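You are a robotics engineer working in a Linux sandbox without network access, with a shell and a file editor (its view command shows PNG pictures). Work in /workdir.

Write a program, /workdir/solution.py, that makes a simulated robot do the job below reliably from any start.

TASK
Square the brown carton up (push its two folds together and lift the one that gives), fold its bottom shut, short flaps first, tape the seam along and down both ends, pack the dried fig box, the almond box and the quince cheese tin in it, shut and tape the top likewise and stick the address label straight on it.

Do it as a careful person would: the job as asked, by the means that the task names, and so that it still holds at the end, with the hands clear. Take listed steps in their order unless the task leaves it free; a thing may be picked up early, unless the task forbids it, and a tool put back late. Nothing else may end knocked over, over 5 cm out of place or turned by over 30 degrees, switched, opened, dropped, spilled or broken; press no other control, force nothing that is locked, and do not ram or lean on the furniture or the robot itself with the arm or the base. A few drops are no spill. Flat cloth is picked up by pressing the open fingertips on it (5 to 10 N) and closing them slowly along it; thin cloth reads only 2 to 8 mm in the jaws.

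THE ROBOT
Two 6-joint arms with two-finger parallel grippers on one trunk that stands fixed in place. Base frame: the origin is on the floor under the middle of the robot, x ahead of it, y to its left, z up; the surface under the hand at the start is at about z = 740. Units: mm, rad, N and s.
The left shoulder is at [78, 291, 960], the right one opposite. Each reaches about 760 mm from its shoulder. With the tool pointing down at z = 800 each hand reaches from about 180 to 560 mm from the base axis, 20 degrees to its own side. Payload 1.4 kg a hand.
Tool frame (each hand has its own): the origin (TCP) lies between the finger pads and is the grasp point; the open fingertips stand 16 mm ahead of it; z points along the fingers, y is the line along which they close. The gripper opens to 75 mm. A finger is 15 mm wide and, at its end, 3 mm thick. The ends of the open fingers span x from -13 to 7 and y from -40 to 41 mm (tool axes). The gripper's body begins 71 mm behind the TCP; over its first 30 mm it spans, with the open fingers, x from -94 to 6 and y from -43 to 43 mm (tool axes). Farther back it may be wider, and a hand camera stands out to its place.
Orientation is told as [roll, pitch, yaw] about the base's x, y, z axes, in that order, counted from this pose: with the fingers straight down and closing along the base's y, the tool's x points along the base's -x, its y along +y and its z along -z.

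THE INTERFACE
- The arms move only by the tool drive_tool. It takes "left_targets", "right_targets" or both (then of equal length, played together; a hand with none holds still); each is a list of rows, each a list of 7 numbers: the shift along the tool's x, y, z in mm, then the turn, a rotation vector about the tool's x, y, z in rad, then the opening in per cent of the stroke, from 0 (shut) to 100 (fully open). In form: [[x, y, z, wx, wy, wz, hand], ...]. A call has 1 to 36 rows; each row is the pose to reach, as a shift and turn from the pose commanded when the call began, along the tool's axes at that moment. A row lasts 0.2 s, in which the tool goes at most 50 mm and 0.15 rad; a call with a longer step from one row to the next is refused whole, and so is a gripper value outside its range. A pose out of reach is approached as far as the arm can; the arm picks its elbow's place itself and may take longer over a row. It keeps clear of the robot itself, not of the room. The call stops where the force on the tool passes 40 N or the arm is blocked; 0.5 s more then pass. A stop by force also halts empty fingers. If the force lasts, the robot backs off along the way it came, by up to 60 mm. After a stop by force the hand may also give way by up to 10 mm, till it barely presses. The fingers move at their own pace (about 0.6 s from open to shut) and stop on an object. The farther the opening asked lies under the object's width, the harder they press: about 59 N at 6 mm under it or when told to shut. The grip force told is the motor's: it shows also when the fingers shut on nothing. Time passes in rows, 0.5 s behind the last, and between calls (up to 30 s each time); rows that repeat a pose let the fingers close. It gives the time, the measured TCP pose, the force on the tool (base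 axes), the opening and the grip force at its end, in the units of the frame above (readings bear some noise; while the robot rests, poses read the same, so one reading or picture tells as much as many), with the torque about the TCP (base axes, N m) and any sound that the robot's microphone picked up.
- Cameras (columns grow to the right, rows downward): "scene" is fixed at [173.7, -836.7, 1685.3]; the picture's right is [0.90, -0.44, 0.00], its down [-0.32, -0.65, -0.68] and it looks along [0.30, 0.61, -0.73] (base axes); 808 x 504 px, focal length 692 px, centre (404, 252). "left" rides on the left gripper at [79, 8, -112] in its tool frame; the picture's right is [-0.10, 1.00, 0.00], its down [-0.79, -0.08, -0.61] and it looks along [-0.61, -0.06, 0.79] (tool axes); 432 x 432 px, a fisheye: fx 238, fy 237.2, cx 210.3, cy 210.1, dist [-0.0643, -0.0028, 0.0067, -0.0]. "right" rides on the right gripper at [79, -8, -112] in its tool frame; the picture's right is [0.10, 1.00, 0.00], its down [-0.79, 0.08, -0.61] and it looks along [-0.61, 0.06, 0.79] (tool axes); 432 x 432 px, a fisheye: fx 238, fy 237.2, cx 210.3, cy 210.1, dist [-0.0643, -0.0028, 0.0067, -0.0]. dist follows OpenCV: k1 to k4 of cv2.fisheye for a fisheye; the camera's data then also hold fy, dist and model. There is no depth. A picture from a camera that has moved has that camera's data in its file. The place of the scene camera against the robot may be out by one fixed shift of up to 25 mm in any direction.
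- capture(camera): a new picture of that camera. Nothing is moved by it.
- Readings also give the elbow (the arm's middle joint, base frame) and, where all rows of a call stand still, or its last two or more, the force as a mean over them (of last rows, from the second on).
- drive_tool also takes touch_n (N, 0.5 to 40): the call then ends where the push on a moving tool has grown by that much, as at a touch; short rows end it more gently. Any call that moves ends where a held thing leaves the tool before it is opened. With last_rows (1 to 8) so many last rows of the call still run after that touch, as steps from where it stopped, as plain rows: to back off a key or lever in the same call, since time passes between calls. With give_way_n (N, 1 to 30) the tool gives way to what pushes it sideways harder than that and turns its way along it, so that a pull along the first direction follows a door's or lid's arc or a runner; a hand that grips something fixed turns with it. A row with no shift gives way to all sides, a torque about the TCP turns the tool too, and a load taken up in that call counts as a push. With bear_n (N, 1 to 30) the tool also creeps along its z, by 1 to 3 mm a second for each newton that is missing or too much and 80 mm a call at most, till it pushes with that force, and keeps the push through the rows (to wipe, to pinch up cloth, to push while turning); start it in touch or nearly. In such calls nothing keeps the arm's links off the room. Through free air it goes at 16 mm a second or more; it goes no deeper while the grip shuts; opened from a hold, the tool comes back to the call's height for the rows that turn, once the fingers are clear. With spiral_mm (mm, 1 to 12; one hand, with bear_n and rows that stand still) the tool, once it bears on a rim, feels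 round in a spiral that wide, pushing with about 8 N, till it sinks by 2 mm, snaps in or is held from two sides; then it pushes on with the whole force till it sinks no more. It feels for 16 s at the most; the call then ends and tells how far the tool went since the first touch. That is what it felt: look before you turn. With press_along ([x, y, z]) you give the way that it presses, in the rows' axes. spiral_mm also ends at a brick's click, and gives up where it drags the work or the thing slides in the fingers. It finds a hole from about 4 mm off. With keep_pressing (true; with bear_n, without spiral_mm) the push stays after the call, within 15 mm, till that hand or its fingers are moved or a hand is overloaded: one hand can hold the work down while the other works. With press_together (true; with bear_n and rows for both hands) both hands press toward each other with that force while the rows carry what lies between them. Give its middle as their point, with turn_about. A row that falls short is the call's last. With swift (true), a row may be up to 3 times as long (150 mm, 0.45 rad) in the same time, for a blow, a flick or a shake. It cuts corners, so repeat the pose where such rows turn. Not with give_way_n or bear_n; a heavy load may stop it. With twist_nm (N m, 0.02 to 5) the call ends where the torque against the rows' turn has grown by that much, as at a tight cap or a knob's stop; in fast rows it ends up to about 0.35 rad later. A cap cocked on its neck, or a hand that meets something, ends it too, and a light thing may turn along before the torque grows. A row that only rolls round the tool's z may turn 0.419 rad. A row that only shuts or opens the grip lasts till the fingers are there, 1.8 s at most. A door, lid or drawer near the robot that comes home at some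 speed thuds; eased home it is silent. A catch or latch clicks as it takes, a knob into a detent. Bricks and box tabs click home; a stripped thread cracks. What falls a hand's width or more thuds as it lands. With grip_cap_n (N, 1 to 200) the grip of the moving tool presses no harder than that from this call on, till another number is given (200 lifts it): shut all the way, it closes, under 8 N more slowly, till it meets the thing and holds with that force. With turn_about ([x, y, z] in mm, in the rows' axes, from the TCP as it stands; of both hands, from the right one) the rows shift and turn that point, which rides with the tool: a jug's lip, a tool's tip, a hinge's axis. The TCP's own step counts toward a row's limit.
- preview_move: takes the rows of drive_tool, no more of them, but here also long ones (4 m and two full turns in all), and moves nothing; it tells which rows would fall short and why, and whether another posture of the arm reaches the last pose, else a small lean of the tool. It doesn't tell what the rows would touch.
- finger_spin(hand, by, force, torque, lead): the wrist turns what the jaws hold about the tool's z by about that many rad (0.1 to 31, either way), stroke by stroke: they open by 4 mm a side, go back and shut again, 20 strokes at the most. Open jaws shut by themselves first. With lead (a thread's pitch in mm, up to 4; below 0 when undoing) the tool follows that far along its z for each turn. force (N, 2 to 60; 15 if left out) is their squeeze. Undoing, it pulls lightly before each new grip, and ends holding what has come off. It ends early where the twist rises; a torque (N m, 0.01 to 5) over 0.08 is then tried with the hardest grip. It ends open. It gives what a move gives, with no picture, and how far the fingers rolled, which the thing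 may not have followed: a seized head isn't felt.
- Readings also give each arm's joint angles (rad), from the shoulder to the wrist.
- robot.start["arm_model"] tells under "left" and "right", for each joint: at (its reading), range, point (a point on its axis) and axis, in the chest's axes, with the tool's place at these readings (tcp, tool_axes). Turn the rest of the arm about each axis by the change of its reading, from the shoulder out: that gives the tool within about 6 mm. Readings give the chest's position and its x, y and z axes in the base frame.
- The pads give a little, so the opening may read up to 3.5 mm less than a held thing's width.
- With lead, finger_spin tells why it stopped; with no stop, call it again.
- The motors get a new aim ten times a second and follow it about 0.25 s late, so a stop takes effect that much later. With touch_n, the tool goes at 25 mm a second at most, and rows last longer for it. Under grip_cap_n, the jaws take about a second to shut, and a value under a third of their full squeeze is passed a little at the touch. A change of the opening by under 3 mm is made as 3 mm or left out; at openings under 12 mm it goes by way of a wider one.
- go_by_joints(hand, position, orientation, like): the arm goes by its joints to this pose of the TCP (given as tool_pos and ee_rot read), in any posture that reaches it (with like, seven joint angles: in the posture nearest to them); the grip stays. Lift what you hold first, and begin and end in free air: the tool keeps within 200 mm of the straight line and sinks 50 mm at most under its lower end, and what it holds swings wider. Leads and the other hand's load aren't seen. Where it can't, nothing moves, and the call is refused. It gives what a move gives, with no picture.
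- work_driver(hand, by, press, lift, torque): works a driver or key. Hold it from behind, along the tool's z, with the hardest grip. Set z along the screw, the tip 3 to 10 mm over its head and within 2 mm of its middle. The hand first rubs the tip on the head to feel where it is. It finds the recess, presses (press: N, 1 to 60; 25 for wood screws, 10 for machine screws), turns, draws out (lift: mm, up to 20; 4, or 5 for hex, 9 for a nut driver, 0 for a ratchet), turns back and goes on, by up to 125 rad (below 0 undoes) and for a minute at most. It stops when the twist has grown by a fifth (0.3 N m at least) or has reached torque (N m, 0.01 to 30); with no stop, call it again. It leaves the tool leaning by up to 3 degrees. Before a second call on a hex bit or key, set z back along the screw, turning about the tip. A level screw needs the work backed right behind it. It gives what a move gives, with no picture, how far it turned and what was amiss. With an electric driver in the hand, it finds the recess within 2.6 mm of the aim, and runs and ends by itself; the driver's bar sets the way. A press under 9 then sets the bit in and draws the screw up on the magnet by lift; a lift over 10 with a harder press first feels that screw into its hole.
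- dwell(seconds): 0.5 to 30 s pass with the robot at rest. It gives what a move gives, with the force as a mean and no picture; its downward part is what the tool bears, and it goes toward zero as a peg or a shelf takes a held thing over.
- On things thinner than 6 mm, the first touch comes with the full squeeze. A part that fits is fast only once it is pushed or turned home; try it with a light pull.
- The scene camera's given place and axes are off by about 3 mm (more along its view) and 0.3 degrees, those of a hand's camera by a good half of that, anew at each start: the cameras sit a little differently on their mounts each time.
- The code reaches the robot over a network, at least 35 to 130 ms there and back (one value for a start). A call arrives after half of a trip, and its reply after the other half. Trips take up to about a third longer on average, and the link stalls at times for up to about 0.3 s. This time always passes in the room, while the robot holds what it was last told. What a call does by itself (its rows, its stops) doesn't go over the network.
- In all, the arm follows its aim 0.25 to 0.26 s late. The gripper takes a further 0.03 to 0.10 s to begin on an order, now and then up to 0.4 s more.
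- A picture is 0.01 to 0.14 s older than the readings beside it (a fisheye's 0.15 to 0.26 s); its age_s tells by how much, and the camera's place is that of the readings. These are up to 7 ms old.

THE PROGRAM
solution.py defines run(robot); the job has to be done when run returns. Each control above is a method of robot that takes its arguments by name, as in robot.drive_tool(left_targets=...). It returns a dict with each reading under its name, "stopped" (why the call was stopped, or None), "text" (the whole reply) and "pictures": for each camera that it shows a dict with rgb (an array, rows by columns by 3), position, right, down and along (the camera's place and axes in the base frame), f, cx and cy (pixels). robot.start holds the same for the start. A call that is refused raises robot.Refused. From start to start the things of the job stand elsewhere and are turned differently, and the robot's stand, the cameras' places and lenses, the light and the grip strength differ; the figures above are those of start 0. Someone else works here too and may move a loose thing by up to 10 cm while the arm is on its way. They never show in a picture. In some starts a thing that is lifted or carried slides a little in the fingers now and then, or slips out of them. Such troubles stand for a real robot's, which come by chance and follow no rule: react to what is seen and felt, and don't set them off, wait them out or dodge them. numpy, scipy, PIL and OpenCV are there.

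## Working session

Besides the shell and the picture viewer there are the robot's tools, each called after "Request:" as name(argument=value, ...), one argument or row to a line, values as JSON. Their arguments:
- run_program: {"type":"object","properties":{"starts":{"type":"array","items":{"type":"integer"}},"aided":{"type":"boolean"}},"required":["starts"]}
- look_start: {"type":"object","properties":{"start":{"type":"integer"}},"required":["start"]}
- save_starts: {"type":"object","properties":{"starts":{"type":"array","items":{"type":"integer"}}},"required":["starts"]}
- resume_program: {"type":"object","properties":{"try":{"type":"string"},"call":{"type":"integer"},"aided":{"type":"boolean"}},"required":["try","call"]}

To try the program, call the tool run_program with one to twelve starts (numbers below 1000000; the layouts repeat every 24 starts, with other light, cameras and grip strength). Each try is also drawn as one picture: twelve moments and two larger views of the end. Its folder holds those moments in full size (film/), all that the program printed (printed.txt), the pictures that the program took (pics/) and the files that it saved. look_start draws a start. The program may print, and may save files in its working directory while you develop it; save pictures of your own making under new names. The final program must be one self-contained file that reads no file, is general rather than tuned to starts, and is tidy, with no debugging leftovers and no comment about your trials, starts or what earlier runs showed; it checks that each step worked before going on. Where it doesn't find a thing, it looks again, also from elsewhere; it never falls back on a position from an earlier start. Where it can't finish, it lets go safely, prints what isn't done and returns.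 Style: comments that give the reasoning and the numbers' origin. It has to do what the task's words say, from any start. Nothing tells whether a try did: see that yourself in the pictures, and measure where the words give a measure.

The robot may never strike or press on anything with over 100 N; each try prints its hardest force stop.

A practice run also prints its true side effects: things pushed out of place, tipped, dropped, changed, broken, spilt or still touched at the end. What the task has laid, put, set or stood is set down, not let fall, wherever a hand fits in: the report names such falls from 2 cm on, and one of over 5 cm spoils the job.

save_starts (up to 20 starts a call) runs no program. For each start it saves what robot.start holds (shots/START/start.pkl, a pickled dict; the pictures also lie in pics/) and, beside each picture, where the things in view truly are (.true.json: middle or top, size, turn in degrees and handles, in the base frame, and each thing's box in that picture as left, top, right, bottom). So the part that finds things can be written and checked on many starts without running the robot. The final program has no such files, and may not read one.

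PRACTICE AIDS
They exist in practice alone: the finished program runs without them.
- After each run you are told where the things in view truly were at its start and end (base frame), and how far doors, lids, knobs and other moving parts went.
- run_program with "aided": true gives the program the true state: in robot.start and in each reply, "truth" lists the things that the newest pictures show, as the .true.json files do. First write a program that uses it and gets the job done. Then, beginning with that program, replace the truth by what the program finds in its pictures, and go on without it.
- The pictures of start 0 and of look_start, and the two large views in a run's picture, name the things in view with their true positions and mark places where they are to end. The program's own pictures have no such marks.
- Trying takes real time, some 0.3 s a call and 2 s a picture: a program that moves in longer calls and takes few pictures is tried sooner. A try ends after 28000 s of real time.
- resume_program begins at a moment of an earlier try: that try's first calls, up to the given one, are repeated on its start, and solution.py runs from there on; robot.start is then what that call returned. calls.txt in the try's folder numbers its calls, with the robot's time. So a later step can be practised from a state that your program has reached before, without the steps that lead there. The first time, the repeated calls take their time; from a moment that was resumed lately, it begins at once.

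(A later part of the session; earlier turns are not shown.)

```bash
cd /workdir && ls && wc -l src/*.py && cat src/b_rig.py
```

```text
dev
old
pics
runs
shots
solution.py
src
start0
v
   225 src/a_math.py
   419 src/b_rig.py
    91 src/c_model.py
   228 src/d_eye.py
   270 src/e_find.py
   141 src/f_look.py
   339 src/g_start.py
   227 src/h_flaps.py
   251 src/i_tape.py
    75 src/j_turn.py
    51 src/k_pack.py
    61 src/l_label.py
     8 src/m_job.py
  2386 total


# ---------------------------------------------------------------- moving the arms

# Measured by reversing each joint in free air: how far it stays behind its command, and its play behind the reading.
DRAG = vec(0.28, 0.62, 0.52, 0.33, 0.48, 0.40) * DEG
PLAY = vec(0.18, 0.03, 0.03, 0.03, 0.06, 0.09) * DEG
STIFFNESS = vec(80, 80, 80, 10, 10, 10)      # N m/rad, from the give under known loads
TIP = vec(-1, 0, 16)                         # middle of the fingertips, tool frame
OPEN = 75.0
STAND = Box((-50, 0, 600), np.eye(3), (450, 1000, 600))     # the plate that carries the arms


def to(p=None, R=None, gap=None, push=None):
    """A waypoint: TCP, tool axes, opening (mm) and the force to press with; None keeps what was."""
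    return [p, R, gap, push]


def tip_at(point, R, spot=TIP, gap=None, push=None):
    """The waypoint that puts a spot of the tool (or of what it holds) on a point."""
    return to(point - R @ spot, R, gap, push)


def backed(way, by, gap=None):
    """The waypoint this far back along the fingers."""
    return to(way[0] - by * way[1][:, 2], way[1], gap)


def camera_axes(data):
    return np.column_stack([data['right'], data['down'], data['along']])


class Arm:
    """What is known of one arm. All poses but `sent` are true ones, with the reading errors taken out."""

    def __init__(self, hand):
        self.hand = hand
        self.offset, self.shift, self.eye = np.zeros(6), np.zeros(3), np.zeros(6)     # joints, base, camera mount
        self.fixing = None              # the camera's place and axes in the tool frame, as told
        self.wood = (0.3, 0.6, 85)      # the table's redness, yellowness and brightness in this hand's camera
        self.sense = np.zeros(6)        # the way each joint last moved, -1 to 1
        self.trim = np.zeros(6)         # what is left of the following error
        self.gap, self.push, self.spot = OPEN, np.zeros(3), TIP
        self.load = None                # weight (N) and its place in the tool frame
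        self.holding = self.held = None     # a held thing's name, and balls that cover it
        self.grip = None                # the hand's pose in that thing's frame
        self.width = None               # the opening on a held thing
        self.aim = self.sent = None
        self.unsure = False             # a stop has left the robot's command only roughly known

    def empty(self):
        self.load = self.holding = self.held = self.width = None
        self.spot = TIP

    def joints(self, p, R):
        return ik(self.hand, p - self.shift, R)[0]

    def pose(self, q):
        p, R = fk(self.hand, q)
        return p + self.shift, R

    def reach(self, p, R, push=None):
        """Margin (rad) to the joints' ends. They hold for the command, and so with the lead for a push."""
        q, margin = ik(self.hand, p - self.shift, R)
        if np.min(margin) < -0.1:
            return -1.0
        q = q - self.offset
        if push is not None:
            q = q + joint_torque(self.hand, q, push, self.spot) / STIFFNESS
        return float(np.min(ik(self.hand, *fk(self.hand, q))[1]))

    def balls(self, q, gap=None):
        gap = self.gap if gap is None else gap
        centres, radii = arm_balls(self.hand, q, max(gap, self.width or 0), self.held)
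        return centres + self.shift, radii

    def told(self, way):
        """A waypoint as the robot gets it, with the lead for its push. Its guard between the arms goes by that."""
        q = self.joints(way[0], way[1])
        return to(*self.pose(q + joint_torque(self.hand, q, way[3], self.spot) / STIFFNESS))

    def swept(self, path, gap=None):
        """The room that the other arm keeps out of: the robot itself refuses rows that come within some 20 mm."""
        true, told = (self.joints(np.array([w[0] for w in ways]), np.array([w[1] for w in ways]))
                      for ways in (path, [self.told(way) for way in path]))
        centres, radii = arm_balls(self.hand, told, self.gap if gap is None else gap)
        return [Balls(*self.balls(true, gap)), Balls(centres + self.shift, radii + 20)]

    def lead(self, q, sense, push):
        """How far the command has to lie beyond a true posture: reading error, friction, load and wanted push."""
        torque = joint_torque(self.hand, q, push, self.spot)
        if self.load is not None:
            torque = torque + joint_torque(self.hand, q, self.load[0] * Z, self.load[1])
        return (DRAG + PLAY) * sense + torque / STIFFNESS + self.trim - self.offset


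class Rig:
    """Both arms, driven in true poses, and the things that free moves keep away from."""

    def __init__(self, robot):
        self.robot, self.reply = robot, robot.start
        self.carton, self.table, self.things = None, None, {}
        self.touched = set()            # the flaps that may have been bent since they were last seen
        self.arm = {h: Arm(h) for h in HANDS}
        self.rng = np.random.default_rng(0)
        for h in HANDS:
            self.arm[h].sent = self.arm[h].aim = p, R = self.read(h)
            self.arm[h].fixing = (self.reply['pictures'][h]['position'] - p) @ R, R.T @ camera_axes(self.reply['pictures'][h])

    def read(self, hand):
        roll, pitch, yaw = self.reply[hand + '_ee_rot']
        return vec(*self.reply[hand + '_tool_pos']), Rz(yaw) @ Ry(pitch) @ Rx(roll) @ DOWN

    def posture(self, hand):
        arm = self.arm[hand]
        return ik(hand, *self.read(hand))[0] + arm.offset - PLAY * arm.sense

    def at(self, hand):
        return self.arm[hand].pose(self.posture(hand))

    def point(self, hand, spot=TIP):
        p, R = self.at(hand)
        return p + R @ spot

    def miss(self, hand):
        """How far the hand's spot stands from its aim. A push that meets nothing takes it 3 mm a newton too far."""
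        arm = self.arm[hand]
        return self.point(hand, arm.spot) - arm.aim[0] - arm.aim[1] @ arm.spot

    def opening(self, hand):
        return self.reply[hand + '_grip_width']

    def wait(self, seconds):
        self.reply = self.robot.dwell(seconds=seconds)

    def check_grip(self, hand, what):
        """The pads give, so a held thing reads up to 3.5 mm narrower than it is."""
        if not -min(6, 0.8 * self.arm[hand].width) < self.opening(hand) - self.arm[hand].width < 5:
            raise Retry(f'the {what} is not in the {hand} hand')

    def grip(self, hand, gap, cap=200):
        self.reply = self.robot.drive_tool(**{hand + '_targets': [[0, 0, 0, 0, 0, 0, gap / OPEN * 100]]},
                                           grip_cap_n=cap)
        self.arm[hand].gap = gap

    def steps(self, ways, speed, turn):
        """Cuts the waypoints of one or both hands into rows that keep in step."""
        rows = {h: [] for h in ways}
        last = {h: [*self.arm[h].aim, self.arm[h].gap, self.arm[h].push] for h in ways}
        for i in range(max(map(len, ways.values()))):
            goal = {h: [old if new is None else new for new, old in zip(w[min(i, len(w) - 1)], last[h])]
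                    for h, w in ways.items()}
            spin = {h: rotvec(last[h][1].T @ goal[h][1]) for h in ways}
            n = max(int(np.ceil(max(norm(goal[h][0] - last[h][0]) / speed, norm(spin[h]) / turn,
                                    norm(goal[h][3] - last[h][3]) / 2, 1) - 1e-6)) for h in ways)
            for h in ways:
                a, b = last[h], goal[h]
                rows[h] += [(a[0] + (b[0] - a[0]) * t, a[1] @ rot(spin[h] * t), b[2], a[3] + (b[3] - a[3]) * t)
                            for t in np.arange(1, n + 1) / n]
            last = goal
        return rows

    def go(self, left=None, right=None, speed=25, turn=0.1, hold=0):
        """Straight moves through the waypoints; speed (mm) and turn (rad) are per row."""
        ways = {h: w for h, w in zip(HANDS, (left, right)) if w is not None}
        rows = self.steps(ways, speed, turn)
        self.play({h: r + r[-1:] * hold for h, r in rows.items()})

    def move(self, hand, *ways, **options):
        self.go(**{hand: list(ways)}, **options)

    def shift(self, hand, by, **options):
        self.move(hand, to(self.arm[hand].aim[0] + by), **options)

    def commands(self, rows):
        """Each row with the pose to send for it. Where the lead makes a step too long for a row, it is halved."""
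        plan = {h: [] for h in rows}
        state = {h: (self.arm[h].joints(*self.arm[h].aim), self.arm[h].sense, ik(h, *self.arm[h].sent)[0])
                 for h in rows}
        for i in range(len(next(iter(rows.values())))):
            new, parts = {}, 1
            for h, (before, sense, sent) in state.items():
                q = self.arm[h].joints(*rows[h][i][:2])
                sense = np.clip(sense + (q - before) / (0.15 * DEG), -1, 1)
                new[h] = q, sense, q + self.arm[h].lead(q, sense, rows[h][i][3])
                (p0, R0), (p1, R1) = fk(h, sent), fk(h, new[h][2])
                parts = max(parts, int(np.ceil(max(norm(p1 - p0) / 47, norm(rotvec(R0.T @ R1)) / 0.125))))
            for h in rows:
                plan[h] += [(*fk(h, q), new[h][1], rows[h][i]) for q in np.linspace(state[h][2], new[h][2], parts + 1)[1:]]
            state = new
        return plan

    def play(self, rows):
        """Sends the rows. A stop ends the step, but for the robot's notice that something has left an empty hand."""
        plan = self.commands(rows)
        while all(plan.values()):
            targets = {}
            for h in plan:
                p0, R0 = self.arm[h].sent
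                targets[h] = np.array([[*R0.T @ (p - p0), *rotvec(R0.T @ R), row[2] / OPEN * 100]
                                       for p, R, _, row in plan[h][:36]])
            # A call ends before it has turned by 1.9 rad, where rotation vectors stop adding up well.
            turned = np.max([np.linalg.norm(t[:, 3:6], axis=1) for t in targets.values()], 0)
            count = int(np.argmax(np.r_[turned, 9] > 1.9))
            self.reply = self.robot.drive_tool(**{h + '_targets': t[:count].tolist() for h, t in targets.items()})
            short = [str(text) for key, text in self.reply.items() if 'out of reach' in key]
            stopped = self.reply['stopped'] or ' '.join(short)
            row = re.search(r'row (\d+)', stopped)
            last = (min(int(row.group(1)), count) if row else count) - 1
            for h in plan:
                arm = self.arm[h]
                start = plan[h][last - 1][:2] if last else arm.sent
                p, R, arm.sense, row = plan[h][last]
                arm.sent, arm.aim, (arm.gap, arm.push) = (p, R), row[:2], row[2:]
                if stopped:
                    self.after_stop(h, start, 'measured one' in stopped)
                plan[h] = plan[h][min(last + 1, len(plan[h]) - 1) if stopped else count:]
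            if 'left the tool' in stopped and not any(self.arm[h].width for h in plan):
                return self.play({h: [entry[3] for entry in plan[h]] for h in plan})
            if stopped:
                raise Retry(stopped)

    def after_stop(self, hand, start, reset):
        """A stop leaves the command on the row's line as far as the tool got, or puts it on the measured pose."""
        arm, (p, R) = self.arm[hand], self.read(hand)
        arm.unsure = True
        if reset:
            arm.sent, arm.push = (p, R), np.zeros(3)
        else:
            line, spin = arm.sent[0] - start[0], rotvec(start[1].T @ arm.sent[1])
            got = ((p - start[0]) @ line + 9e4 * rotvec(start[1].T @ R) @ spin) / max(line @ line + 9e4 * spin @ spin, 1e-9)
            arm.sent = start[0] + line * got, start[1] @ rot(spin * np.clip(got, 0, 1))
        q = ik(hand, *arm.sent)[0]
        arm.aim = arm.pose(q - arm.lead(q + arm.offset, arm.sense, arm.push))

    def feel(self, hand):
        """The force with which the hand's spot presses, from how far the soft joints stay behind their aim."""
        arm, q = self.arm[hand], self.posture(hand)
        levers = np.array([joint_torque(hand, q, axis, arm.spot) for axis in (X, Y, Z)]).T / STIFFNESS[:, None]
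        return arm.push + np.linalg.lstsq(levers, arm.joints(*arm.aim) - q, rcond=None)[0]

    def settle(self, hand):
        """In free air: takes out what is left of the following error."""
        arm = self.arm[hand]
        arm.trim = np.clip(arm.trim + arm.joints(*arm.aim) - self.posture(hand), -0.1, 0.1)
        self.move(hand, to(), hold=1)

    def anchor(self, hand):
        """In free air: sets the robot's command to a known pose, as all rows count from it."""
        arm = self.arm[hand]
        self.reply = self.robot.go_by_joints(hand=hand, position=arm.sent[0].tolist(), like=self.reply[hand + '_joint angles'],
                                             orientation=Rotation.from_matrix(arm.sent[1] @ DOWN).as_euler('xyz').tolist())
        arm.unsure = False

    # -- free moves

    def room(self, without=()):
        """The boxes of the carton's boards and of all things on the table, but for the named ones."""
        without = [*without, *(arm.holding for arm in self.arm.values())]
        boxes = [box for name, box in self.things.items() if name not in without]
        return boxes + (self.carton.boxes(without) if self.carton else [])

    def clearance(self, hand, q, boxes, gap=None, other=True):
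        """For each posture, the least gap to the table, the stand, the boxes and the other arm."""
        centres, radii = self.arm[hand].balls(q, gap)
        gaps = [centres[..., 2] - radii - TABLE] + [b.distance(centres) - radii for b in boxes]
        least = np.minimum(np.min(gaps, 0).min(-1), (STAND.distance(centres - self.arm[hand].shift) - radii)[..., :-2].min(-1))
        if other:
            mate = self.arm[OTHER[hand]]
            c, r = mate.balls(mate.joints(*mate.aim))
            d2 = (centres ** 2).sum(-1)[..., None] + (c ** 2).sum(-1) - 2 * centres @ c.T
            # The robot itself refuses rows that bring these balls within some 20 mm.
            least = np.minimum(least, (np.sqrt(np.maximum(d2, 0)) - r - radii[:, None]).min((-1, -2)) - 20)
        return least

    def judge(self, hand, ways, boxes, gap=None, other=True):
        """Least joint margin (rad) and least gap (mm) over a list of waypoints."""
        p, R = np.array([w[0] for w in ways]), np.array([w[1] for w in ways])
        arm = self.arm[hand]
        reach = arm.reach(p, R, np.array([NOTHING if w[3] is None else w[3] for w in ways]))
        if reach < 0:
            return reach, -1e3
        return reach, float(self.clearance(hand, arm.joints(p, R), boxes, gap, other).min())

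    def choose(self, hand, options, plan, boxes, gap=None, room=8, other=True):
        """The option whose waypoints leave 0.15 rad at the joints and `room` mm around the arm, or come nearest.

        Each option begins with its cost, in shares of these margins; `plan` makes the waypoints of the rest.
        Returns the share that is reached, and the option.
        """
        best = -np.inf, -np.inf, None
        for cost, *option in sorted(options, key=lambda o: o[0]):
            if 1 - cost <= best[0]:
                break
            reach, clear = self.judge(hand, plan(*option), boxes, gap, other)
            share = min(reach / 0.15, clear / room, 1)
            if share - cost > best[0]:
                best = share - cost, share, option
        return best[1:]

    def route(self, hand, goal, gap):
        """A path in joint space that keeps 20 mm off everything, or less close to its two ends."""
        arm, boxes = self.arm[hand], self.room()
        start = arm.joints(*arm.aim)
        ends = [(q, float(self.clearance(hand, q, boxes, gap))) for q in (start, goal)]
        reach = min(0.03, arm.reach(*arm.aim) - 1e-3, arm.reach(*arm.pose(goal)) - 1e-3)

        def free(a, b):
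            q = np.linspace(a, b, int(np.abs(b - a).max() / 0.03) + 2)
            need = np.min([np.full(len(q), 20.0)] + [c - 1 + 15 * np.abs(q - e).max(1) for e, c in ends], 0)
            p, R = arm.pose(q)
            return (np.abs(arm.joints(p, R) - q).max() < 1e-3 and arm.reach(p, R) >= reach
                    and bool((self.clearance(hand, q, boxes, gap) >= need).all()))

        if free(start, goal):
            return [start, goal]
        # Two trees grow toward each other (RRT-connect); the path is then cut short.
        trees = [[(start, None)], [(goal, None)]]
        low, high = np.minimum(start, goal) - 0.7, np.maximum(start, goal) + 0.7
        for attempt in range(2500):
            mine, theirs = trees[attempt % 2], trees[1 - attempt % 2]
            wish = self.rng.uniform(np.maximum(low, RANGE[:, 0]), np.minimum(high, RANGE[:, 1]))
            near = min(mine, key=lambda node: norm(node[0] - wish))
            new = near[0] + (wish - near[0]) * min(1, self.rng.uniform(0.08, 0.6) / norm(wish - near[0]))
            if not free(near[0], new):
                continue
            mine.append((new, near))
            meet = min(theirs, key=lambda node: norm(node[0] - new))
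            if free(new, meet[0]):
                break
        else:
            raise GiveUp(f'the {hand} arm finds no free way')
        halves = []
        for node in ((mine[-1], meet) if attempt % 2 == 0 else (meet, mine[-1])):
            halves.append([])
            while node:
                halves[-1].append(node[0])
                node = node[1]
        path = halves[0][::-1] + halves[1]
        for _ in range(40):
            i, j = sorted(self.rng.integers(0, len(path) - 1, 2))
            a, b = (path[k] + (path[k + 1] - path[k]) * self.rng.random() for k in (i, j))
            if i < j and free(a, b):
                path = path[:i + 1] + [a, b] + path[j + 1:]
        return path

    def travel(self, hand, way, pace=1.0):
        """Takes one hand to a waypoint through free air."""
        arm = self.arm[hand]
        gap = arm.gap if way[2] is None else way[2]
        if arm.reach(way[0], way[1]) < 0.02:
            raise GiveUp(f'the {hand} arm cannot reach {np.round(way[0])}')
        if arm.unsure:
            self.anchor(hand)
        arm.trim = np.zeros(6)
        path = self.route(hand, arm.joints(way[0], way[1]), max(gap, arm.gap))
        fine = np.vstack([np.linspace(a, b, 40) for a, b in zip(path, path[1:])])
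        p, R = arm.pose(fine)
        turn = np.linalg.norm(Rotation.from_matrix(np.swapaxes(R[:-1], 1, 2) @ R[1:]).as_rotvec(), axis=1)
        # Rows of 36 mm or 0.11 rad leave room for the lead under the call's limits; the ends are eased.
        cost = np.r_[0, np.cumsum(np.maximum(np.linalg.norm(np.diff(p, axis=0), axis=1) / 36, turn / 0.11))] / pace
        share = np.r_[0.5, np.ones(max(int(np.ceil(cost[-1] - 1.1)), 0)), 0.6]
        marks = np.cumsum(share) / share.sum() * cost[-1]
        p, R = arm.pose(np.column_stack([np.interp(marks, cost, column) for column in fine.T]))
        self.play({hand: [(a, b, gap, NOTHING) for a, b in zip(p, R)]})

    def come(self, hand, way):
        """Travels to a waypoint and comes to rest exactly there."""
        self.travel(hand, way)
        self.settle(hand)

    def rest(self, *hands):
        """Takes the hands to their own sides, above all things and out of each other's way."""
        for hand in hands:
            place = vec(310, 330 * SIDE[hand], 985)
            if norm(self.arm[hand].aim[0] - place) > 30:
                self.travel(hand, to(place, DOWN, self.arm[hand].gap if self.arm[hand].width else OPEN))

    def back_off(self, hand):
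        """After trouble: stops pressing, lets go of any flap, and takes the straight way out that has most room."""
        arm = self.arm[hand]
        if arm.width and self.opening(hand) < arm.width - 8:
            if arm.holding in self.things:        # it has slipped out, and is looked for under the hand first
                thing = self.things[arm.holding]
                below = self.point(hand, arm.load[1])
                self.things[arm.holding] = thing.at(vec(*below[:2], thing.p[2]), thing.yaw)
            arm.empty()
        elif arm.width and not arm.holding:
            arm.empty()
            self.grip(hand, 35)
        arm.trim, (p, R) = np.zeros(6), self.at(hand)
        ways = [[to(p + unit(d) * far, R) for far in (15, 35, 60)]
                for d in [Z, -R[:, 2]] + [lift * Z + level(a) for lift in (0.3, 1.5) for a in np.arange(8) * np.pi / 4]]
        room = lambda way: sum(min(self.judge(hand, [w], self.room())[1], 30) for w in way)
        if self.clearance(hand, self.posture(hand), self.room()) < 15 or arm.push.any():
            self.move(hand, to(push=NOTHING), max(ways, key=room)[-1], speed=10)


def persistent(step):
    """Lets a step begin again when it meets trouble. Each step starts from what was last seen."""
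    @wraps(step)
    def tries(rig, *args):
        for _ in range(5):
            try:
                return step(rig, *args)
            except Retry as trouble:
                last = trouble
                recover(rig)
        raise GiveUp(str(last))
    return tries


def recover(rig):
    for hand in HANDS * 2:
        try:
            rig.back_off(hand)
        except Retry:
            pass              # a hand that is stopped again gets its second turn
    look(rig, 'left' if rig.arm['right'].holding or rig.arm['left'].aim[0][1] < 200 else 'right')
```

```bash
cd /workdir && cat src/i_tape.py
```

```text
# ---------------------------------------------------------------- the tape gun

# The gun's frame, measured in the pictures: origin in the roll's hub, x to its front, z up as it lies on its side.
ROLLER, ROLLER_RADIUS = vec(107, -63.5, 0), 12.5
HANDLE_Y, HANDLE_WIDTH = -27.5, 22.0
ROLL = joined(ring(55.1, 25, 90), ring(38.6, 25, 90))
GUN_BALLS = np.array([(28 * np.cos(a), 28 * np.sin(a), 0, 30) for a in np.arange(7) * 2 * np.pi / 7]
                     + [(x, HANDLE_Y, 0, 17) for x in (-70, -100, -125, -150, -175)]
                     + [(x, -52, z, 15) for x in (55, 80, 105) for z in (-14, 14)])


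def gun_grip(along, lean, camera):
    """The hand's pose in that frame, across the handle; camera is 1 toward the gun's front and -1 toward its rear."""
    return vec(along, HANDLE_Y, -6), axes(vec(np.sin(lean), 0, -np.cos(lean)), camera * X)


# The wrist only rolls far enough for taping with its camera toward the gun's front, and only reaches a gun that
# points away from the robot with the camera toward its rear. So the gun is parked crosswise and taken anew there.
WORK = gun_grip(-80, -12 * DEG, 1)


def carrying_grip(rig, *places):
    """The grip nearest to the gun's weight that reaches it at these places."""
    options = [((-95 - along) / 100 + lean / 150, gun_grip(along, lean * DEG, -1))
               for along, lean in product((-95, -110, -125), (0, 8, 16, 24, 32, 40))] + [(0.2, WORK)]
    plan = lambda grip: [way for place in places for way in down_to(place, grip)]
    return rig.choose('right', options, plan, rig.room(['gun']), 50, room=5, other=False)[1][0]


@persistent
def park_gun(rig):
    """Lays the gun at the table's right end, and returns where it lay."""
    put_back(rig, 'right')
    gun, others = rig.things['gun'], rig.room(['gun'])
    grip, options = carrying_grip(rig, gun), []
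    for x, y, turn in product(range(360, 561, 25), range(-660, -449, 25), (70, 85, 100)):
        yaw = heading(vec(x, y, 0) - mount('right')) + turn * DEG
        place = gun.at(vec(x, y, KINDS['gun'].height) - Rz(yaw) @ vec(-90, HANDLE_Y, 0), yaw)
        points = outline([place])
        # It leaves the tin room beside the work zone; only its roll has to be on the table.
        options.append((crowding(points, [WORK_ZONE], 130) + crowding(points, others, 30) + overhang(rig, place.p[None], 80), place))
    place, = rig.choose('right', options, lambda t: down_to(t, grip) + down_to(t, WORK), others, 50, room=5, other=False)[1]
    take(rig, 'right', 'gun', grip)
    gun = rig.things['gun']
    put(rig, 'right', place)
    return gun


@persistent
def return_gun(rig, home):
    put_back(rig, 'right')
    take(rig, 'right', 'gun', carrying_grip(rig, rig.things['gun'], home))
    put(rig, 'right', home)
    find(rig, 'right', 'gun')


def fetch_gun(rig, grip):
    """Takes the gun for taping, and anew if it has slid more than 15 mm along its handle."""
    arm = rig.arm['right']
    if arm.holding and norm(arm.grip[0] - grip[0]) > 15:
        put_back(rig, 'right')
    if not arm.holding:
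        if rig.choose('right', [(0,)], lambda: down_to(rig.things['gun'], grip), rig.room(['gun']), 50, 5, False)[0] < 0.3:
            park_gun(rig)
        take(rig, 'right', 'gun', grip)


END, TAIL = LONG / 2 + BOARD, 55      # from the middle to the outside of an end wall; the roller's way down it
STEEP = 75 * DEG                      # the gun's tilt at the left wall, where the handle has to clear the table


def roller_at(c, grip, place, tilt, push=NOTHING, turn=NOTHING):
    """The roller's middle at this place (along, across, above) from the lid's middle; tilt leans the handle ahead."""
    middle, S = seam(c)
    front = -Z * np.cos(tilt) - S[0] * np.sin(tilt)
    G = rot(turn) @ np.column_stack([front, np.cross(S[1], front), S[1]])
    return to(middle + place @ S + G @ (grip[0] - ROLLER), G @ grip[1], None, push @ S)


def hold_beside(rig, path):
    """The shut left hand presses on the near long flap, out of the way of the right arm along this path."""
    left = rig.arm['left']
    middle, (along, across, _) = seam(rig.carton)

    def way(at, back, aside, roll, height=0.0, down=0.0):
        return tip_at(middle + along * at + across * 58 + Z * height, rot(vec(aside, back, 0)) @ Rz(roll) @ DOWN,
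                      TIP_END, 0, -down * Z)

    # The tips grip on the lid at leans of up to 32 degrees.
    options = [(np.hypot(back, aside) / 150 + abs(at) / 600, at, back * DEG, aside * DEG, roll * DEG)
               for at, back, aside, roll in product((-60, -35, -10, 15, 40), (-30, -24, -16, -8), (-28, -20, -10, 0, 10), range(-120, 121, 30))
               if np.hypot(back, aside) < 33]
    left.spot = TIP_END
    plan = lambda *o: [way(*o, 25), way(*o, 0, 13), left.told(way(*o, -2, 13))]
    how = rig.choose('left', options, plan, rig.arm['right'].swept(path), 0, room=15, other=False)[1]
    rig.come('left', way(*how, 25))
    rig.move('left', way(*how, 0), speed=6)
    rig.move('left', way(*how, -2, 13), hold=1)


def lift_left(rig):
    """The left hand lets go of the lid and waits high up, above the right arm's way."""
    rig.move('left', to(push=NOTHING), to(rig.arm['left'].aim[0] + 35 * Z), speed=10)
    rig.travel('left', to(vec(330, 440, 1280), axes(vec(1, 0.3, -0.3), -Z)))


class Roller:
    """Drives the gun's roller over the carton, and corrects the soft arm in the directions in which it is free."""

    def __init__(self, rig):
        self.rig, self.arm = rig, rig.arm['right']
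        self.shift, self.turn = np.zeros(3), np.zeros(3)

    def ways(self, *stages, wall=False):
        """A stage is (along, above, tilt, push along, push up). Tape only sticks while the roller lies within 5
        degrees of flat on the card, so on the walls it follows the carton's skew."""
        turn = self.turn + Z * (self.rig.carton.skew - SQUARE) * wall
        return [roller_at(self.rig.carton, self.arm.grip, vec(t, 0, z) + self.shift, tilt, vec(ahead, 0, up), turn)
                for t, z, tilt, ahead, up in stages]

    def roll(self, free, *stages, speed=5):
        """Returns where the roller got to."""
        rig, wall = self.rig, not free[0]
        rig.move('right', *self.ways(*stages, wall=wall), speed=speed, turn=0.06, hold=1)
        rig.check_grip('right', 'gun')
        middle, S = seam(rig.carton)
        place = S @ (rig.point('right', self.arm.spot) - middle)
        self.shift = np.clip(self.shift - 0.8 * (place - vec(stages[-1][0], 0, stages[-1][1])) * free, -12, 12)
        self.turn = np.clip(0.3 * self.turn - 0.7 * (rotvec(rig.at('right')[1] @ self.arm.aim[1].T)), -0.08, 0.08)
        return place


def lay_tape(rig):
    """Rolls the tape up the right wall, along the seam and down the left wall, and tears it off there."""
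    roller, r = Roller(rig), ROLLER_RADIUS
    roll, on_wall, on_lid, on_edge = roller.roll, (0, 1, 1), (1, 1, 0), (0, 1, 0)
    roll(on_wall, (-END - r - 12, -TAIL, 0, 0, 0), speed=10)
    roll(on_wall, (-END - r - 4, -TAIL, 0, 0, 0))
    # The tape takes hold from 3.5 N on. Under a push the readings put the roller 4 mm and 1 mm a newton too far.
    roll(on_wall, (-END - r + 2, -TAIL, 0, 0, 0), (-END - r + 9, -TAIL, 0, 5.5, 0))
    roll(on_wall, (-END - r + 9, -30, 0, 5.5, 0.7))
    roll(on_wall, (-END - r + 8, -12, 0, 4.5, 0.7))
    # It creeps over the edge with little push, or it would jump ahead by 12 mm for each newton.
    corner = roll(on_wall, (-END - r + 6, -4, 0, 2, 0.7))[0]
    for k in range(8):
        place = roll(on_edge, (corner + 4 * k, min(3 + 4 * k, r + 2), 0, 1.8, 0.3))
        if place[0] > corner + r + 3:
            break
    roller.shift[2] = 0
    roll(on_lid, (place[0] + 3, r, 0, 1.3, -2.5))
    for t in (35, 55, 80):
        roll(on_lid, (t - END, r, 0, 1, -6))
    lift_left(rig)            # 55 mm of tape hold the flaps
    for t, share, down in ((0, 0.2, 6), (35, 0.45, 6), (65, 0.7, 5.5), (END - 14, 1, 5)):
        roll(on_lid, (t, r, share * STEEP, 1, -down))
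    hold_beside(rig, roller.ways((END - 14, r, STEEP, 1, -5), (END + r + 10, 0, STEEP, 0, 0), (END + r - 8, -TAIL, STEEP, -4.5, 0),
                                 (END + r + 25, -TAIL, STEEP, 0, 0)))
    height = roll(on_lid, (END - 8, r, STEEP, 1, -2.5))[2]
    for k in range(8):
        if roll(on_edge, (END - 2 + 5 * k, height - min(2 * k, 8), STEEP, 1, -2))[2] < height - 12:
            break
    for z, push in ((-8, 0.5), (-22, 1.5), (-30, 4), (-TAIL, 4.5)):
        roll(on_wall, (END + r - 3 - push, z, STEEP, -push, -0.7))
    roll(NOTHING, (END + r + 12, -TAIL, STEEP, 0, 0))
    lift_left(rig)
    # With the gun tilted back the tape runs over the blade, and tears once 100 mm of it are free.
    for out, z in ((15, -TAIL + 10), (50, -10), (60, 40), (60, 70)):
        roll(NOTHING, (END + r + out, z, 35 * DEG, 0, 0), speed=12)


def taping_grip(rig):
    """The grip that leaves the arm most room on the roller's way, and its share of the margins.

    At the left wall the arm is nearly straight, and each degree that the gun is turned takes 8 mm of its reach.
    A hand that leans toward the gun's front gains reach there, and loses it at the right wall.
    """
    r = ROLLER_RADIUS
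    stages = [(vec(-END - r - 30, 0, -TAIL), 0, NOTHING), (vec(-END - r + 9, 0, -TAIL), 0, 5.5 * X),
              (vec(END + r + 10, 0, 0), STEEP, vec(1, 0, -2)), (vec(END + r + 18, 0, -TAIL), STEEP, NOTHING)]
    plan = lambda grip: [roller_at(rig.carton, grip, *stage, Z * turn) for stage in stages
                         for turn in (0, rig.carton.skew - SQUARE - 2 * DEG)]
    options = [(abs(lean + 14) / 50, gun_grip(-80, lean * DEG, 1)) for lean in range(-16, 1, 2)]
    return rig.choose('right', options, plan, list(rig.things.values()), HANDLE_WIDTH, room=10, other=False)


@persistent
def tape(rig, place):
    if taping_grip(rig)[0] < 0.8:
        put_back(rig, 'right')
        (shift_open if rig.carton.flaps[UP, 'far'] < 70 * DEG else slide)(rig, place, 10)
    fetch_gun(rig, *taping_grip(rig)[1])
    rig.travel('right', *Roller(rig).ways((-END - ROLLER_RADIUS - 45, -TAIL, 0, 0, 0)))
    hold_shut(rig)
    rig.come('right', *Roller(rig).ways((-END - ROLLER_RADIUS - 30, -TAIL, 0, 0, 0)))
    measure_grip(rig, 'right')
    if norm(rig.arm['right'].grip[0] - WORK[0]) > 15:
        raise Retry('the gun slides in the hand')
    lay_tape(rig)
    rig.carton = rig.carton.sealed()


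@persistent
def lay_down(rig, hand):
    put_back(rig, hand)


@persistent
def taped(rig):
    """Whether tape lies on both flaps all along the seam and 35 mm down each end.

    Its log(red / blue) exceeds that of the card beside it by 0.5 to 2, but from one side glare may wash it out.
    """
    c = look(rig, 'right')
    if min(c.flaps[UP, 'near'], c.flaps[UP, 'far']) < 75 * DEG:
        rig.carton = c.but(taped=tuple(set(c.taped) - {UP}))
        return False
    rig.carton = c.sealed()
    spots = [(t, 0) for t in range(-90, 91, 10)] + [(end * END, -z) for end in (-1, 1) for z in range(15, 36, 5)]
    covered = np.zeros((2, len(spots)), bool)
    for hand, end in (('right', -1), ('left', 1), ('left', 0)):
        if not covered.all():
            middle, S = seam(rig.carton)
            rig.rest(OTHER[hand])
            picture = view(rig, hand, middle + S[0] * end * 80, vec(end, 1 - abs(end), 0.9) @ S, 260)
            middle, S = seam(refit(picture, rig.carton).carton)
            points = middle + np.array(spots) @ S[::2]
            orange = cv2.GaussianBlur(picture.redness + picture.yellowness, (0, 0), 1.2)
            at = lambda off: orange[picture.pixels(picture.project(points + off * S[1]))]
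            facing = np.array([z == 0 or t * end > 0 for t, z in spots]) & picture.shows(points)
            covered |= [facing & (at(off) > (at(52) + at(-52)) / 2 + 0.25) for off in (-8, 8)]
    return covered.all()


def shut_and_tape(rig, place):
    for wall in ('right', 'left'):
        fold_short(rig, wall, place)
    for wall in ('far', 'near'):
        fold_long(rig, wall, place)
    seal(rig, place)


def seal(rig, place):
    """Tapes the seam, with a second strip over the first where that has not held all the way."""
    for _ in range(4):
        tape(rig, place)
        lay_down(rig, 'right')
        if taped(rig):
            return
    raise GiveUp('the tape does not stick')
```

```bash
cd /workdir && cat src/a_math.py src/c_model.py
```

```text
import re
from functools import wraps
from itertools import product

import cv2
import numpy as np
from scipy import ndimage
from scipy.optimize import least_squares
from scipy.spatial.transform import Rotation

# ---------------------------------------------------------------- geometry (mm, rad, N; base frame)

X, Y, Z = np.eye(3)
NOTHING = np.zeros(3)
DEG = np.pi / 180
TABLE = 740.0
DOWN = np.diag([-1.0, 1.0, -1.0])       # tool axes with the fingers straight down
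HANDS = ('left', 'right')
SIDE = {'left': 1, 'right': -1}
OTHER = {'left': 'right', 'right': 'left'}


class GiveUp(Exception):
    """A step that cannot be done; the text says which."""


class Retry(GiveUp):
    """A step that went wrong, or whose thing was moved, and that may work when begun again."""


def vec(*a):
    return np.array(a, float)


def norm(v):
    return float(np.linalg.norm(v))


def unit(v):
    return np.asarray(v, float) / np.linalg.norm(v)


def wrap(a, period=2 * np.pi):
    return (a + period / 2) % period - period / 2


def rot(v):
    return cv2.Rodrigues(np.asarray(v, float).reshape(3))[0]


def rotvec(R):
    return Rotation.from_matrix(R).as_rotvec()


def about(axis, angle):
    """Turn about base axis 0, 1 or 2; an array of angles gives an array of matrices."""
    angle = np.asarray(angle, float)
    R = np.zeros(angle.shape + (3, 3))
    i, j = (axis + 1) % 3, (axis + 2) % 3
    R[..., axis, axis] = 1
    R[..., i, i] = R[..., j, j] = np.cos(angle)
    R[..., j, i] = np.sin(angle)
    R[..., i, j] = -np.sin(angle)
    return R


def Rx(a):
    return about(0, a)


def Ry(a):
    return about(1, a)


def Rz(a):
    return about(2, a)


def heading(v):
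    return float(np.arctan2(v[1], v[0]))


def level(a):
    return vec(np.cos(a), np.sin(a), 0)


def axes(z, x):
    """Tool axes with the fingers along z and the camera's side as near to x as can be."""
    z = unit(z)
    x = unit(x - z * np.dot(x, z))
    return np.column_stack([x, np.cross(z, x), z])


# ---------------------------------------------------------------- the arms

# Link lengths and joint ranges, reduced from robot.start["arm_model"]; the right arm mirrors the left.
SHOULDER, UPPER, FORE, FORE_TILT, WRIST = 20.0, 264.0, 252.4, 0.2395, 74.0
WRIST_TO_TCP = vec(44.2, 0, 166)
RANGE = np.array([[-2.583, 3.019], [-1.535, 2.059], [0.035, 3.054], [-1.535, 1.535], [0.035, 3.106], [-2.059, 2.059]])


def mount(hand):
    return vec(60, 300 * SIDE[hand], 960)


def chain(hand, q):
    """TCP, tool axes, and a point on each joint's axis with that axis. Takes one posture or many."""
    s, q = SIDE[hand], np.moveaxis(np.asarray(q, float), -1, 0)
    A = Rz(-s * q[0])
    B = A @ Ry(q[1] + q[2] + q[3])
    C = B @ Rx(-s * (q[4] - np.pi / 2))
    R = C @ Rz(-s * q[5])
    shoulder = mount(hand) + A[..., 0] * SHOULDER
    elbow = shoulder + (A @ Ry(q[1]))[..., 2] * UPPER
    fore = elbow + (A @ Ry(q[1] + q[2] - FORE_TILT))[..., 2] * FORE
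    wrist = fore + B[..., 2] * WRIST
    points = np.stack([0 * wrist + mount(hand), shoulder, elbow, fore, wrist, wrist], -2)
    turns = np.stack([-s * A[..., 2], A[..., 1], A[..., 1], A[..., 1], -s * B[..., 0], -s * C[..., 2]], -2)
    return wrist + R @ WRIST_TO_TCP, R, points, turns


def fk(hand, q):
    return chain(hand, q)[:2]


def ik(hand, p, R):
    """Elbow-up posture for one pose or many, and how far (rad) it keeps from the joints' ends and a straight arm."""
    s = SIDE[hand]
    w = p - R @ WRIST_TO_TCP - mount(hand)
    swing = np.arctan2(w[..., 1], w[..., 0])
    z = np.einsum('...ji,...j->...i', Rz(swing), R[..., 2])
    aside = np.arcsin(np.clip(-z[..., 1], -1, 1))
    pitch = np.arctan2(z[..., 0], z[..., 2])
    pitch = np.where(pitch < -np.pi / 2, pitch + 2 * np.pi, pitch)
    out = np.hypot(w[..., 0], w[..., 1]) - SHOULDER - WRIST * np.sin(pitch)
    up = w[..., 2] - WRIST * np.cos(pitch)
    far = np.hypot(out, up)
    bend = np.arccos(np.clip((far ** 2 - UPPER ** 2 - FORE ** 2) / (2 * UPPER * FORE), -1, 1))
    q2 = np.arctan2(out, up) - np.arctan2(FORE * np.sin(bend), UPPER + FORE * np.cos(bend))
    q3 = bend + FORE_TILT
    M = np.swapaxes(Rz(swing) @ Ry(pitch) @ Rx(aside), -1, -2) @ R
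    q = np.stack([-s * swing, q2, q3, pitch - q2 - q3, np.pi / 2 - s * aside,
                  -s * np.arctan2(M[..., 1, 0], M[..., 0, 0])], -1)
    margin = np.minimum(q - RANGE[:, 0], RANGE[:, 1] - q).min(-1)
    margin = np.minimum(margin, 1.4 - np.abs(aside))        # the wrist is singular at a quarter turn aside
    return q, np.minimum(margin, bend - 0.25 - np.maximum(far - UPPER - FORE, 0) / 100)


def joint_torque(hand, q, force, point):
    """N m at each joint that make the tool push with this force at this point (tool frame)."""
    p, R, points, turns = chain(hand, q)
    return np.einsum('...ij,...j->...i', np.cross(turns, (p + R @ point)[..., None, :] - points), force) / 1000


# ---------------------------------------------------------------- what could collide

def finger_balls():
    """One finger as balls (x, y from its inner face, z, radius): a fin that widens toward the tool's -x."""
    balls = []
    for z, back, r in ((13.5, -10, 2.2), (8, -15, 2.8), (0, -22, 4), (-10, -31, 5.2), (-21, -43, 6.5),
                       (-33, -62, 8.5), (-44, -85, 9), (-58, -96, 12)):
        count = int(np.clip((6 - back) / (2.4 * r), 2, 4))
        balls += [(x, r, z, r) for x in np.linspace(back + r, 6 - r, count)]
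    return np.array(balls)


FINGER = finger_balls()
PALM = np.array([(x, y, -72, 13) for x in (-82, -57, -32, -7) for y in (-30, 0, 30)]      # slide plate
                + [(-44, 0, z, 32) for z in (-105, -130, -160)] + [(-82, 0, -92, 14)]     # motor
                + [(x, 0, -117, 8) for x in (0, 20, 40, 60)] + [(87, 0, -121, 20)])       # camera on its rod


def arm_balls(hand, q, gap, held=None):
    """Centres (..., n, 3) and radii of balls that cover the arm, the shoulder last; held adds balls in the tool frame."""
    p, R, points, turns = chain(hand, q)
    fingers = FINGER + vec(0, gap / 2, 0, 0)
    tool = np.vstack([fingers, fingers * vec(1, -1, 1, 1), PALM] + ([] if held is None else [held]))
    shoulder, elbow, fore, wrist = (points[..., i, :] for i in range(1, 5))
    knee = elbow + np.cross((fore - elbow) / FORE, turns[..., 1, :]) * 55      # the forearm is cranked at the elbow
    motor = -SIDE[hand] * turns[..., 4, :]
    links = ([(wrist - motor * 55, 38), ((fore + wrist) / 2, 36)]
             + [(knee + (fore - knee) * t, 40) for t in (1, 0.85, 0.7, 0.5, 0.3, 0.1)]
             + [(shoulder + (elbow - shoulder) * t, 45) for t in (1, 0.75, 0.5, 0.25, 0)])
    centres = np.concatenate([p[..., None, :] + np.einsum('...ij,kj->...ki', R, tool[:, :3]),
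                              np.stack([c for c, _ in links], -2)], -2)
    return centres, np.r_[tool[:, 3], [r for _, r in links]]


class Box:
    """A block in the room: its middle, its axes as columns, and its full size."""

    def __init__(self, centre, R, size):
        self.centre, self.R, self.half = np.asarray(centre, float), R, np.asarray(size, float) / 2

    def distance(self, points):
        d = np.abs((points - self.centre) @ self.R) - self.half
        return np.linalg.norm(np.maximum(d, 0), axis=-1) + np.minimum(d.max(-1), 0)

    def corners(self):
        signs = np.array([(i, j, k) for i in (-1, 1) for j in (-1, 1) for k in (-1, 1)])
        return self.centre + signs * self.half @ self.R.T


class Balls:
    """The room that an arm takes up, as an obstacle."""

    def __init__(self, centres, radii):
        self.centres, self.radii = centres.reshape(-1, 3), np.broadcast_to(radii, centres.shape[:-1]).ravel()

    def distance(self, points):
        d2 = (points ** 2).sum(-1)[..., None] + (self.centres ** 2).sum(-1) - 2 * points @ self.centres.T
        return (np.sqrt(np.maximum(d2, 0)) - self.radii).min(-1)


def clear_of(balls, boxes):
    """Least gap between the balls of an arm (one posture or many) and the boxes."""
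    centres, radii = balls
    return min([float((b.distance(centres) - radii).min()) for b in boxes], default=1e3)


def apart(a, b):
    """Least gap between two arms, posture by posture."""
    (ca, ra), (cb, rb) = a, b
    d2 = (ca ** 2).sum(-1)[..., :, None] + (cb ** 2).sum(-1)[..., None, :] - 2 * ca @ np.swapaxes(cb, -1, -2)
    return float((np.sqrt(np.maximum(d2, 0)) - ra[:, None] - rb).min())


# ---------------------------------------------------------------- the carton

# Measured in the pictures: length and width, the board, the flaps, and their creases' heights from the middle.
LONG, SHORT, BOARD, FLAP = 210.0, 150.0, 3.6, 75.0
CREASE = {'near': 55.5, 'left': 52.0, 'far': 55.5, 'right': 52.0}
WALLS = tuple(CREASE)
UP, LOW = 1, -1               # the two ends
SQUARE, FLAT = np.pi / 2, 2 * DEG
LID = 55.5 + BOARD / 2        # from the middle to the outside of the shut long flaps
RIM = 55.5 + FLAP             # from the middle to the edge of the open long flaps


class Carton:
    """Twelve boards. Its axes are the base's when it stands with its long side to the robot; p is its middle.

    skew is the angle at which the far wall has risen over the near one; flaps count inward from open.
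    """

    def __init__(self, p, R, skew=SQUARE, flaps=None, taped=()):
        self.p, self.R, self.skew, self.taped = np.array(p, float), R, skew, taped
        self.flaps = dict(flaps or {(e, w): 0.0 for e in (UP, LOW) for w in WALLS})

    def but(self, **change):
        return Carton(**{**self.__dict__, **change})

    def moved(self, xy, yaw):
        """The same carton elsewhere on the table."""
        return self.but(p=vec(*xy, self.p[2]), R=Rz(yaw - self.yaw) @ self.R)

    def raised(self, skew):
        """The lying carton at another skew, with the wall on the table staying where it is."""
        return self.but(skew=skew, p=self.p + self.wall('near')[0] - self.but(skew=skew).wall('near')[0])

    @property
    def yaw(self):
        return heading(self.R[:, 1]) - np.pi / 2

    def levelled(self):
        """The same carton resting truly on the table, as it does whatever a picture makes it seem."""
        up = self.R[:, abs(self.R[2]).argmax()]
        c = self.but(R=rot(np.cross(up * np.sign(up[2]), Z)) @ self.R)
        return c.but(p=c.p + Z * (TABLE - min(box.corners()[:, 2].min() for box in c.boxes())))

    def place(self, x, y, z):
        return self.p + self.R @ vec(x, y, z)

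    def wall(self, name):
        """Middle, direction along it (leftward or away), outward normal and length of a wall."""
        rise = vec(np.sin(self.skew), -np.cos(self.skew), 0)
        sign = 1 if name in ('far', 'left') else -1
        if name in ('near', 'far'):
            middle, along, out, length = rise * SHORT / 2, Y, X, LONG
        else:
            middle, along, out, length = Y * LONG / 2, rise, np.cross(Z, rise), SHORT
        return self.p + self.R @ (middle + out * BOARD / 2) * sign, self.R @ along, self.R @ out * sign, length

    def on_flap(self, name, angle, radius, lift=0.0, end=UP):
        """A point at this radius from the crease, `lift` off the flap's outer face, with the flap at this angle."""
        middle, _, out, _ = self.wall(name)
        up, c, s = self.R[:, 2] * end, np.cos(angle), np.sin(angle)
        return middle + up * CREASE[name] + (up * c - out * s) * radius + (out * c + up * s) * (lift + BOARD / 2)

    def panels(self):
        """The boards as boxes: first axis away from the carton's middle, second along the wall."""
        boxes = {}
        for name in WALLS:
            middle, along, out, length = self.wall(name)
            boxes[name] = Box(middle, np.column_stack([self.R[:, 2], along, out]), (2 * CREASE[name], length, BOARD))
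            for end in (UP, LOW):
                up, c, s = self.R[:, 2] * end, np.cos(self.flaps[end, name]), np.sin(self.flaps[end, name])
                R = np.column_stack([up * c - out * s, along, out * c + up * s])
                width = FLAP + BOARD * (end in self.taped)       # tape hides the gap between shut flaps
                boxes[end, name] = Box(middle + up * CREASE[name] + R[:, 0] * width / 2, R, (width, length - 6, BOARD))
        return boxes

    def boxes(self, without=()):
        return [box for name, box in self.panels().items() if name not in without]

    def bent(self, name, angle):
        return self.but(flaps={**self.flaps, (UP, name): angle})

    def sealed(self):
        return self.but(flaps={**self.flaps, **{(UP, wall): SQUARE for wall in WALLS}}, taped=(UP, *self.taped))


def standing(xy, yaw, shut_below):
    """A square carton with its upper end open, on its shut bottom or on the edges of its open flaps."""
    flaps = {(e, w): SQUARE * (e == LOW and shut_below) for e in (UP, LOW) for w in WALLS}
    return Carton(vec(*xy, TABLE + (LID if shut_below else RIM)), Rz(yaw), SQUARE, flaps, (LOW,) * shut_below)
```

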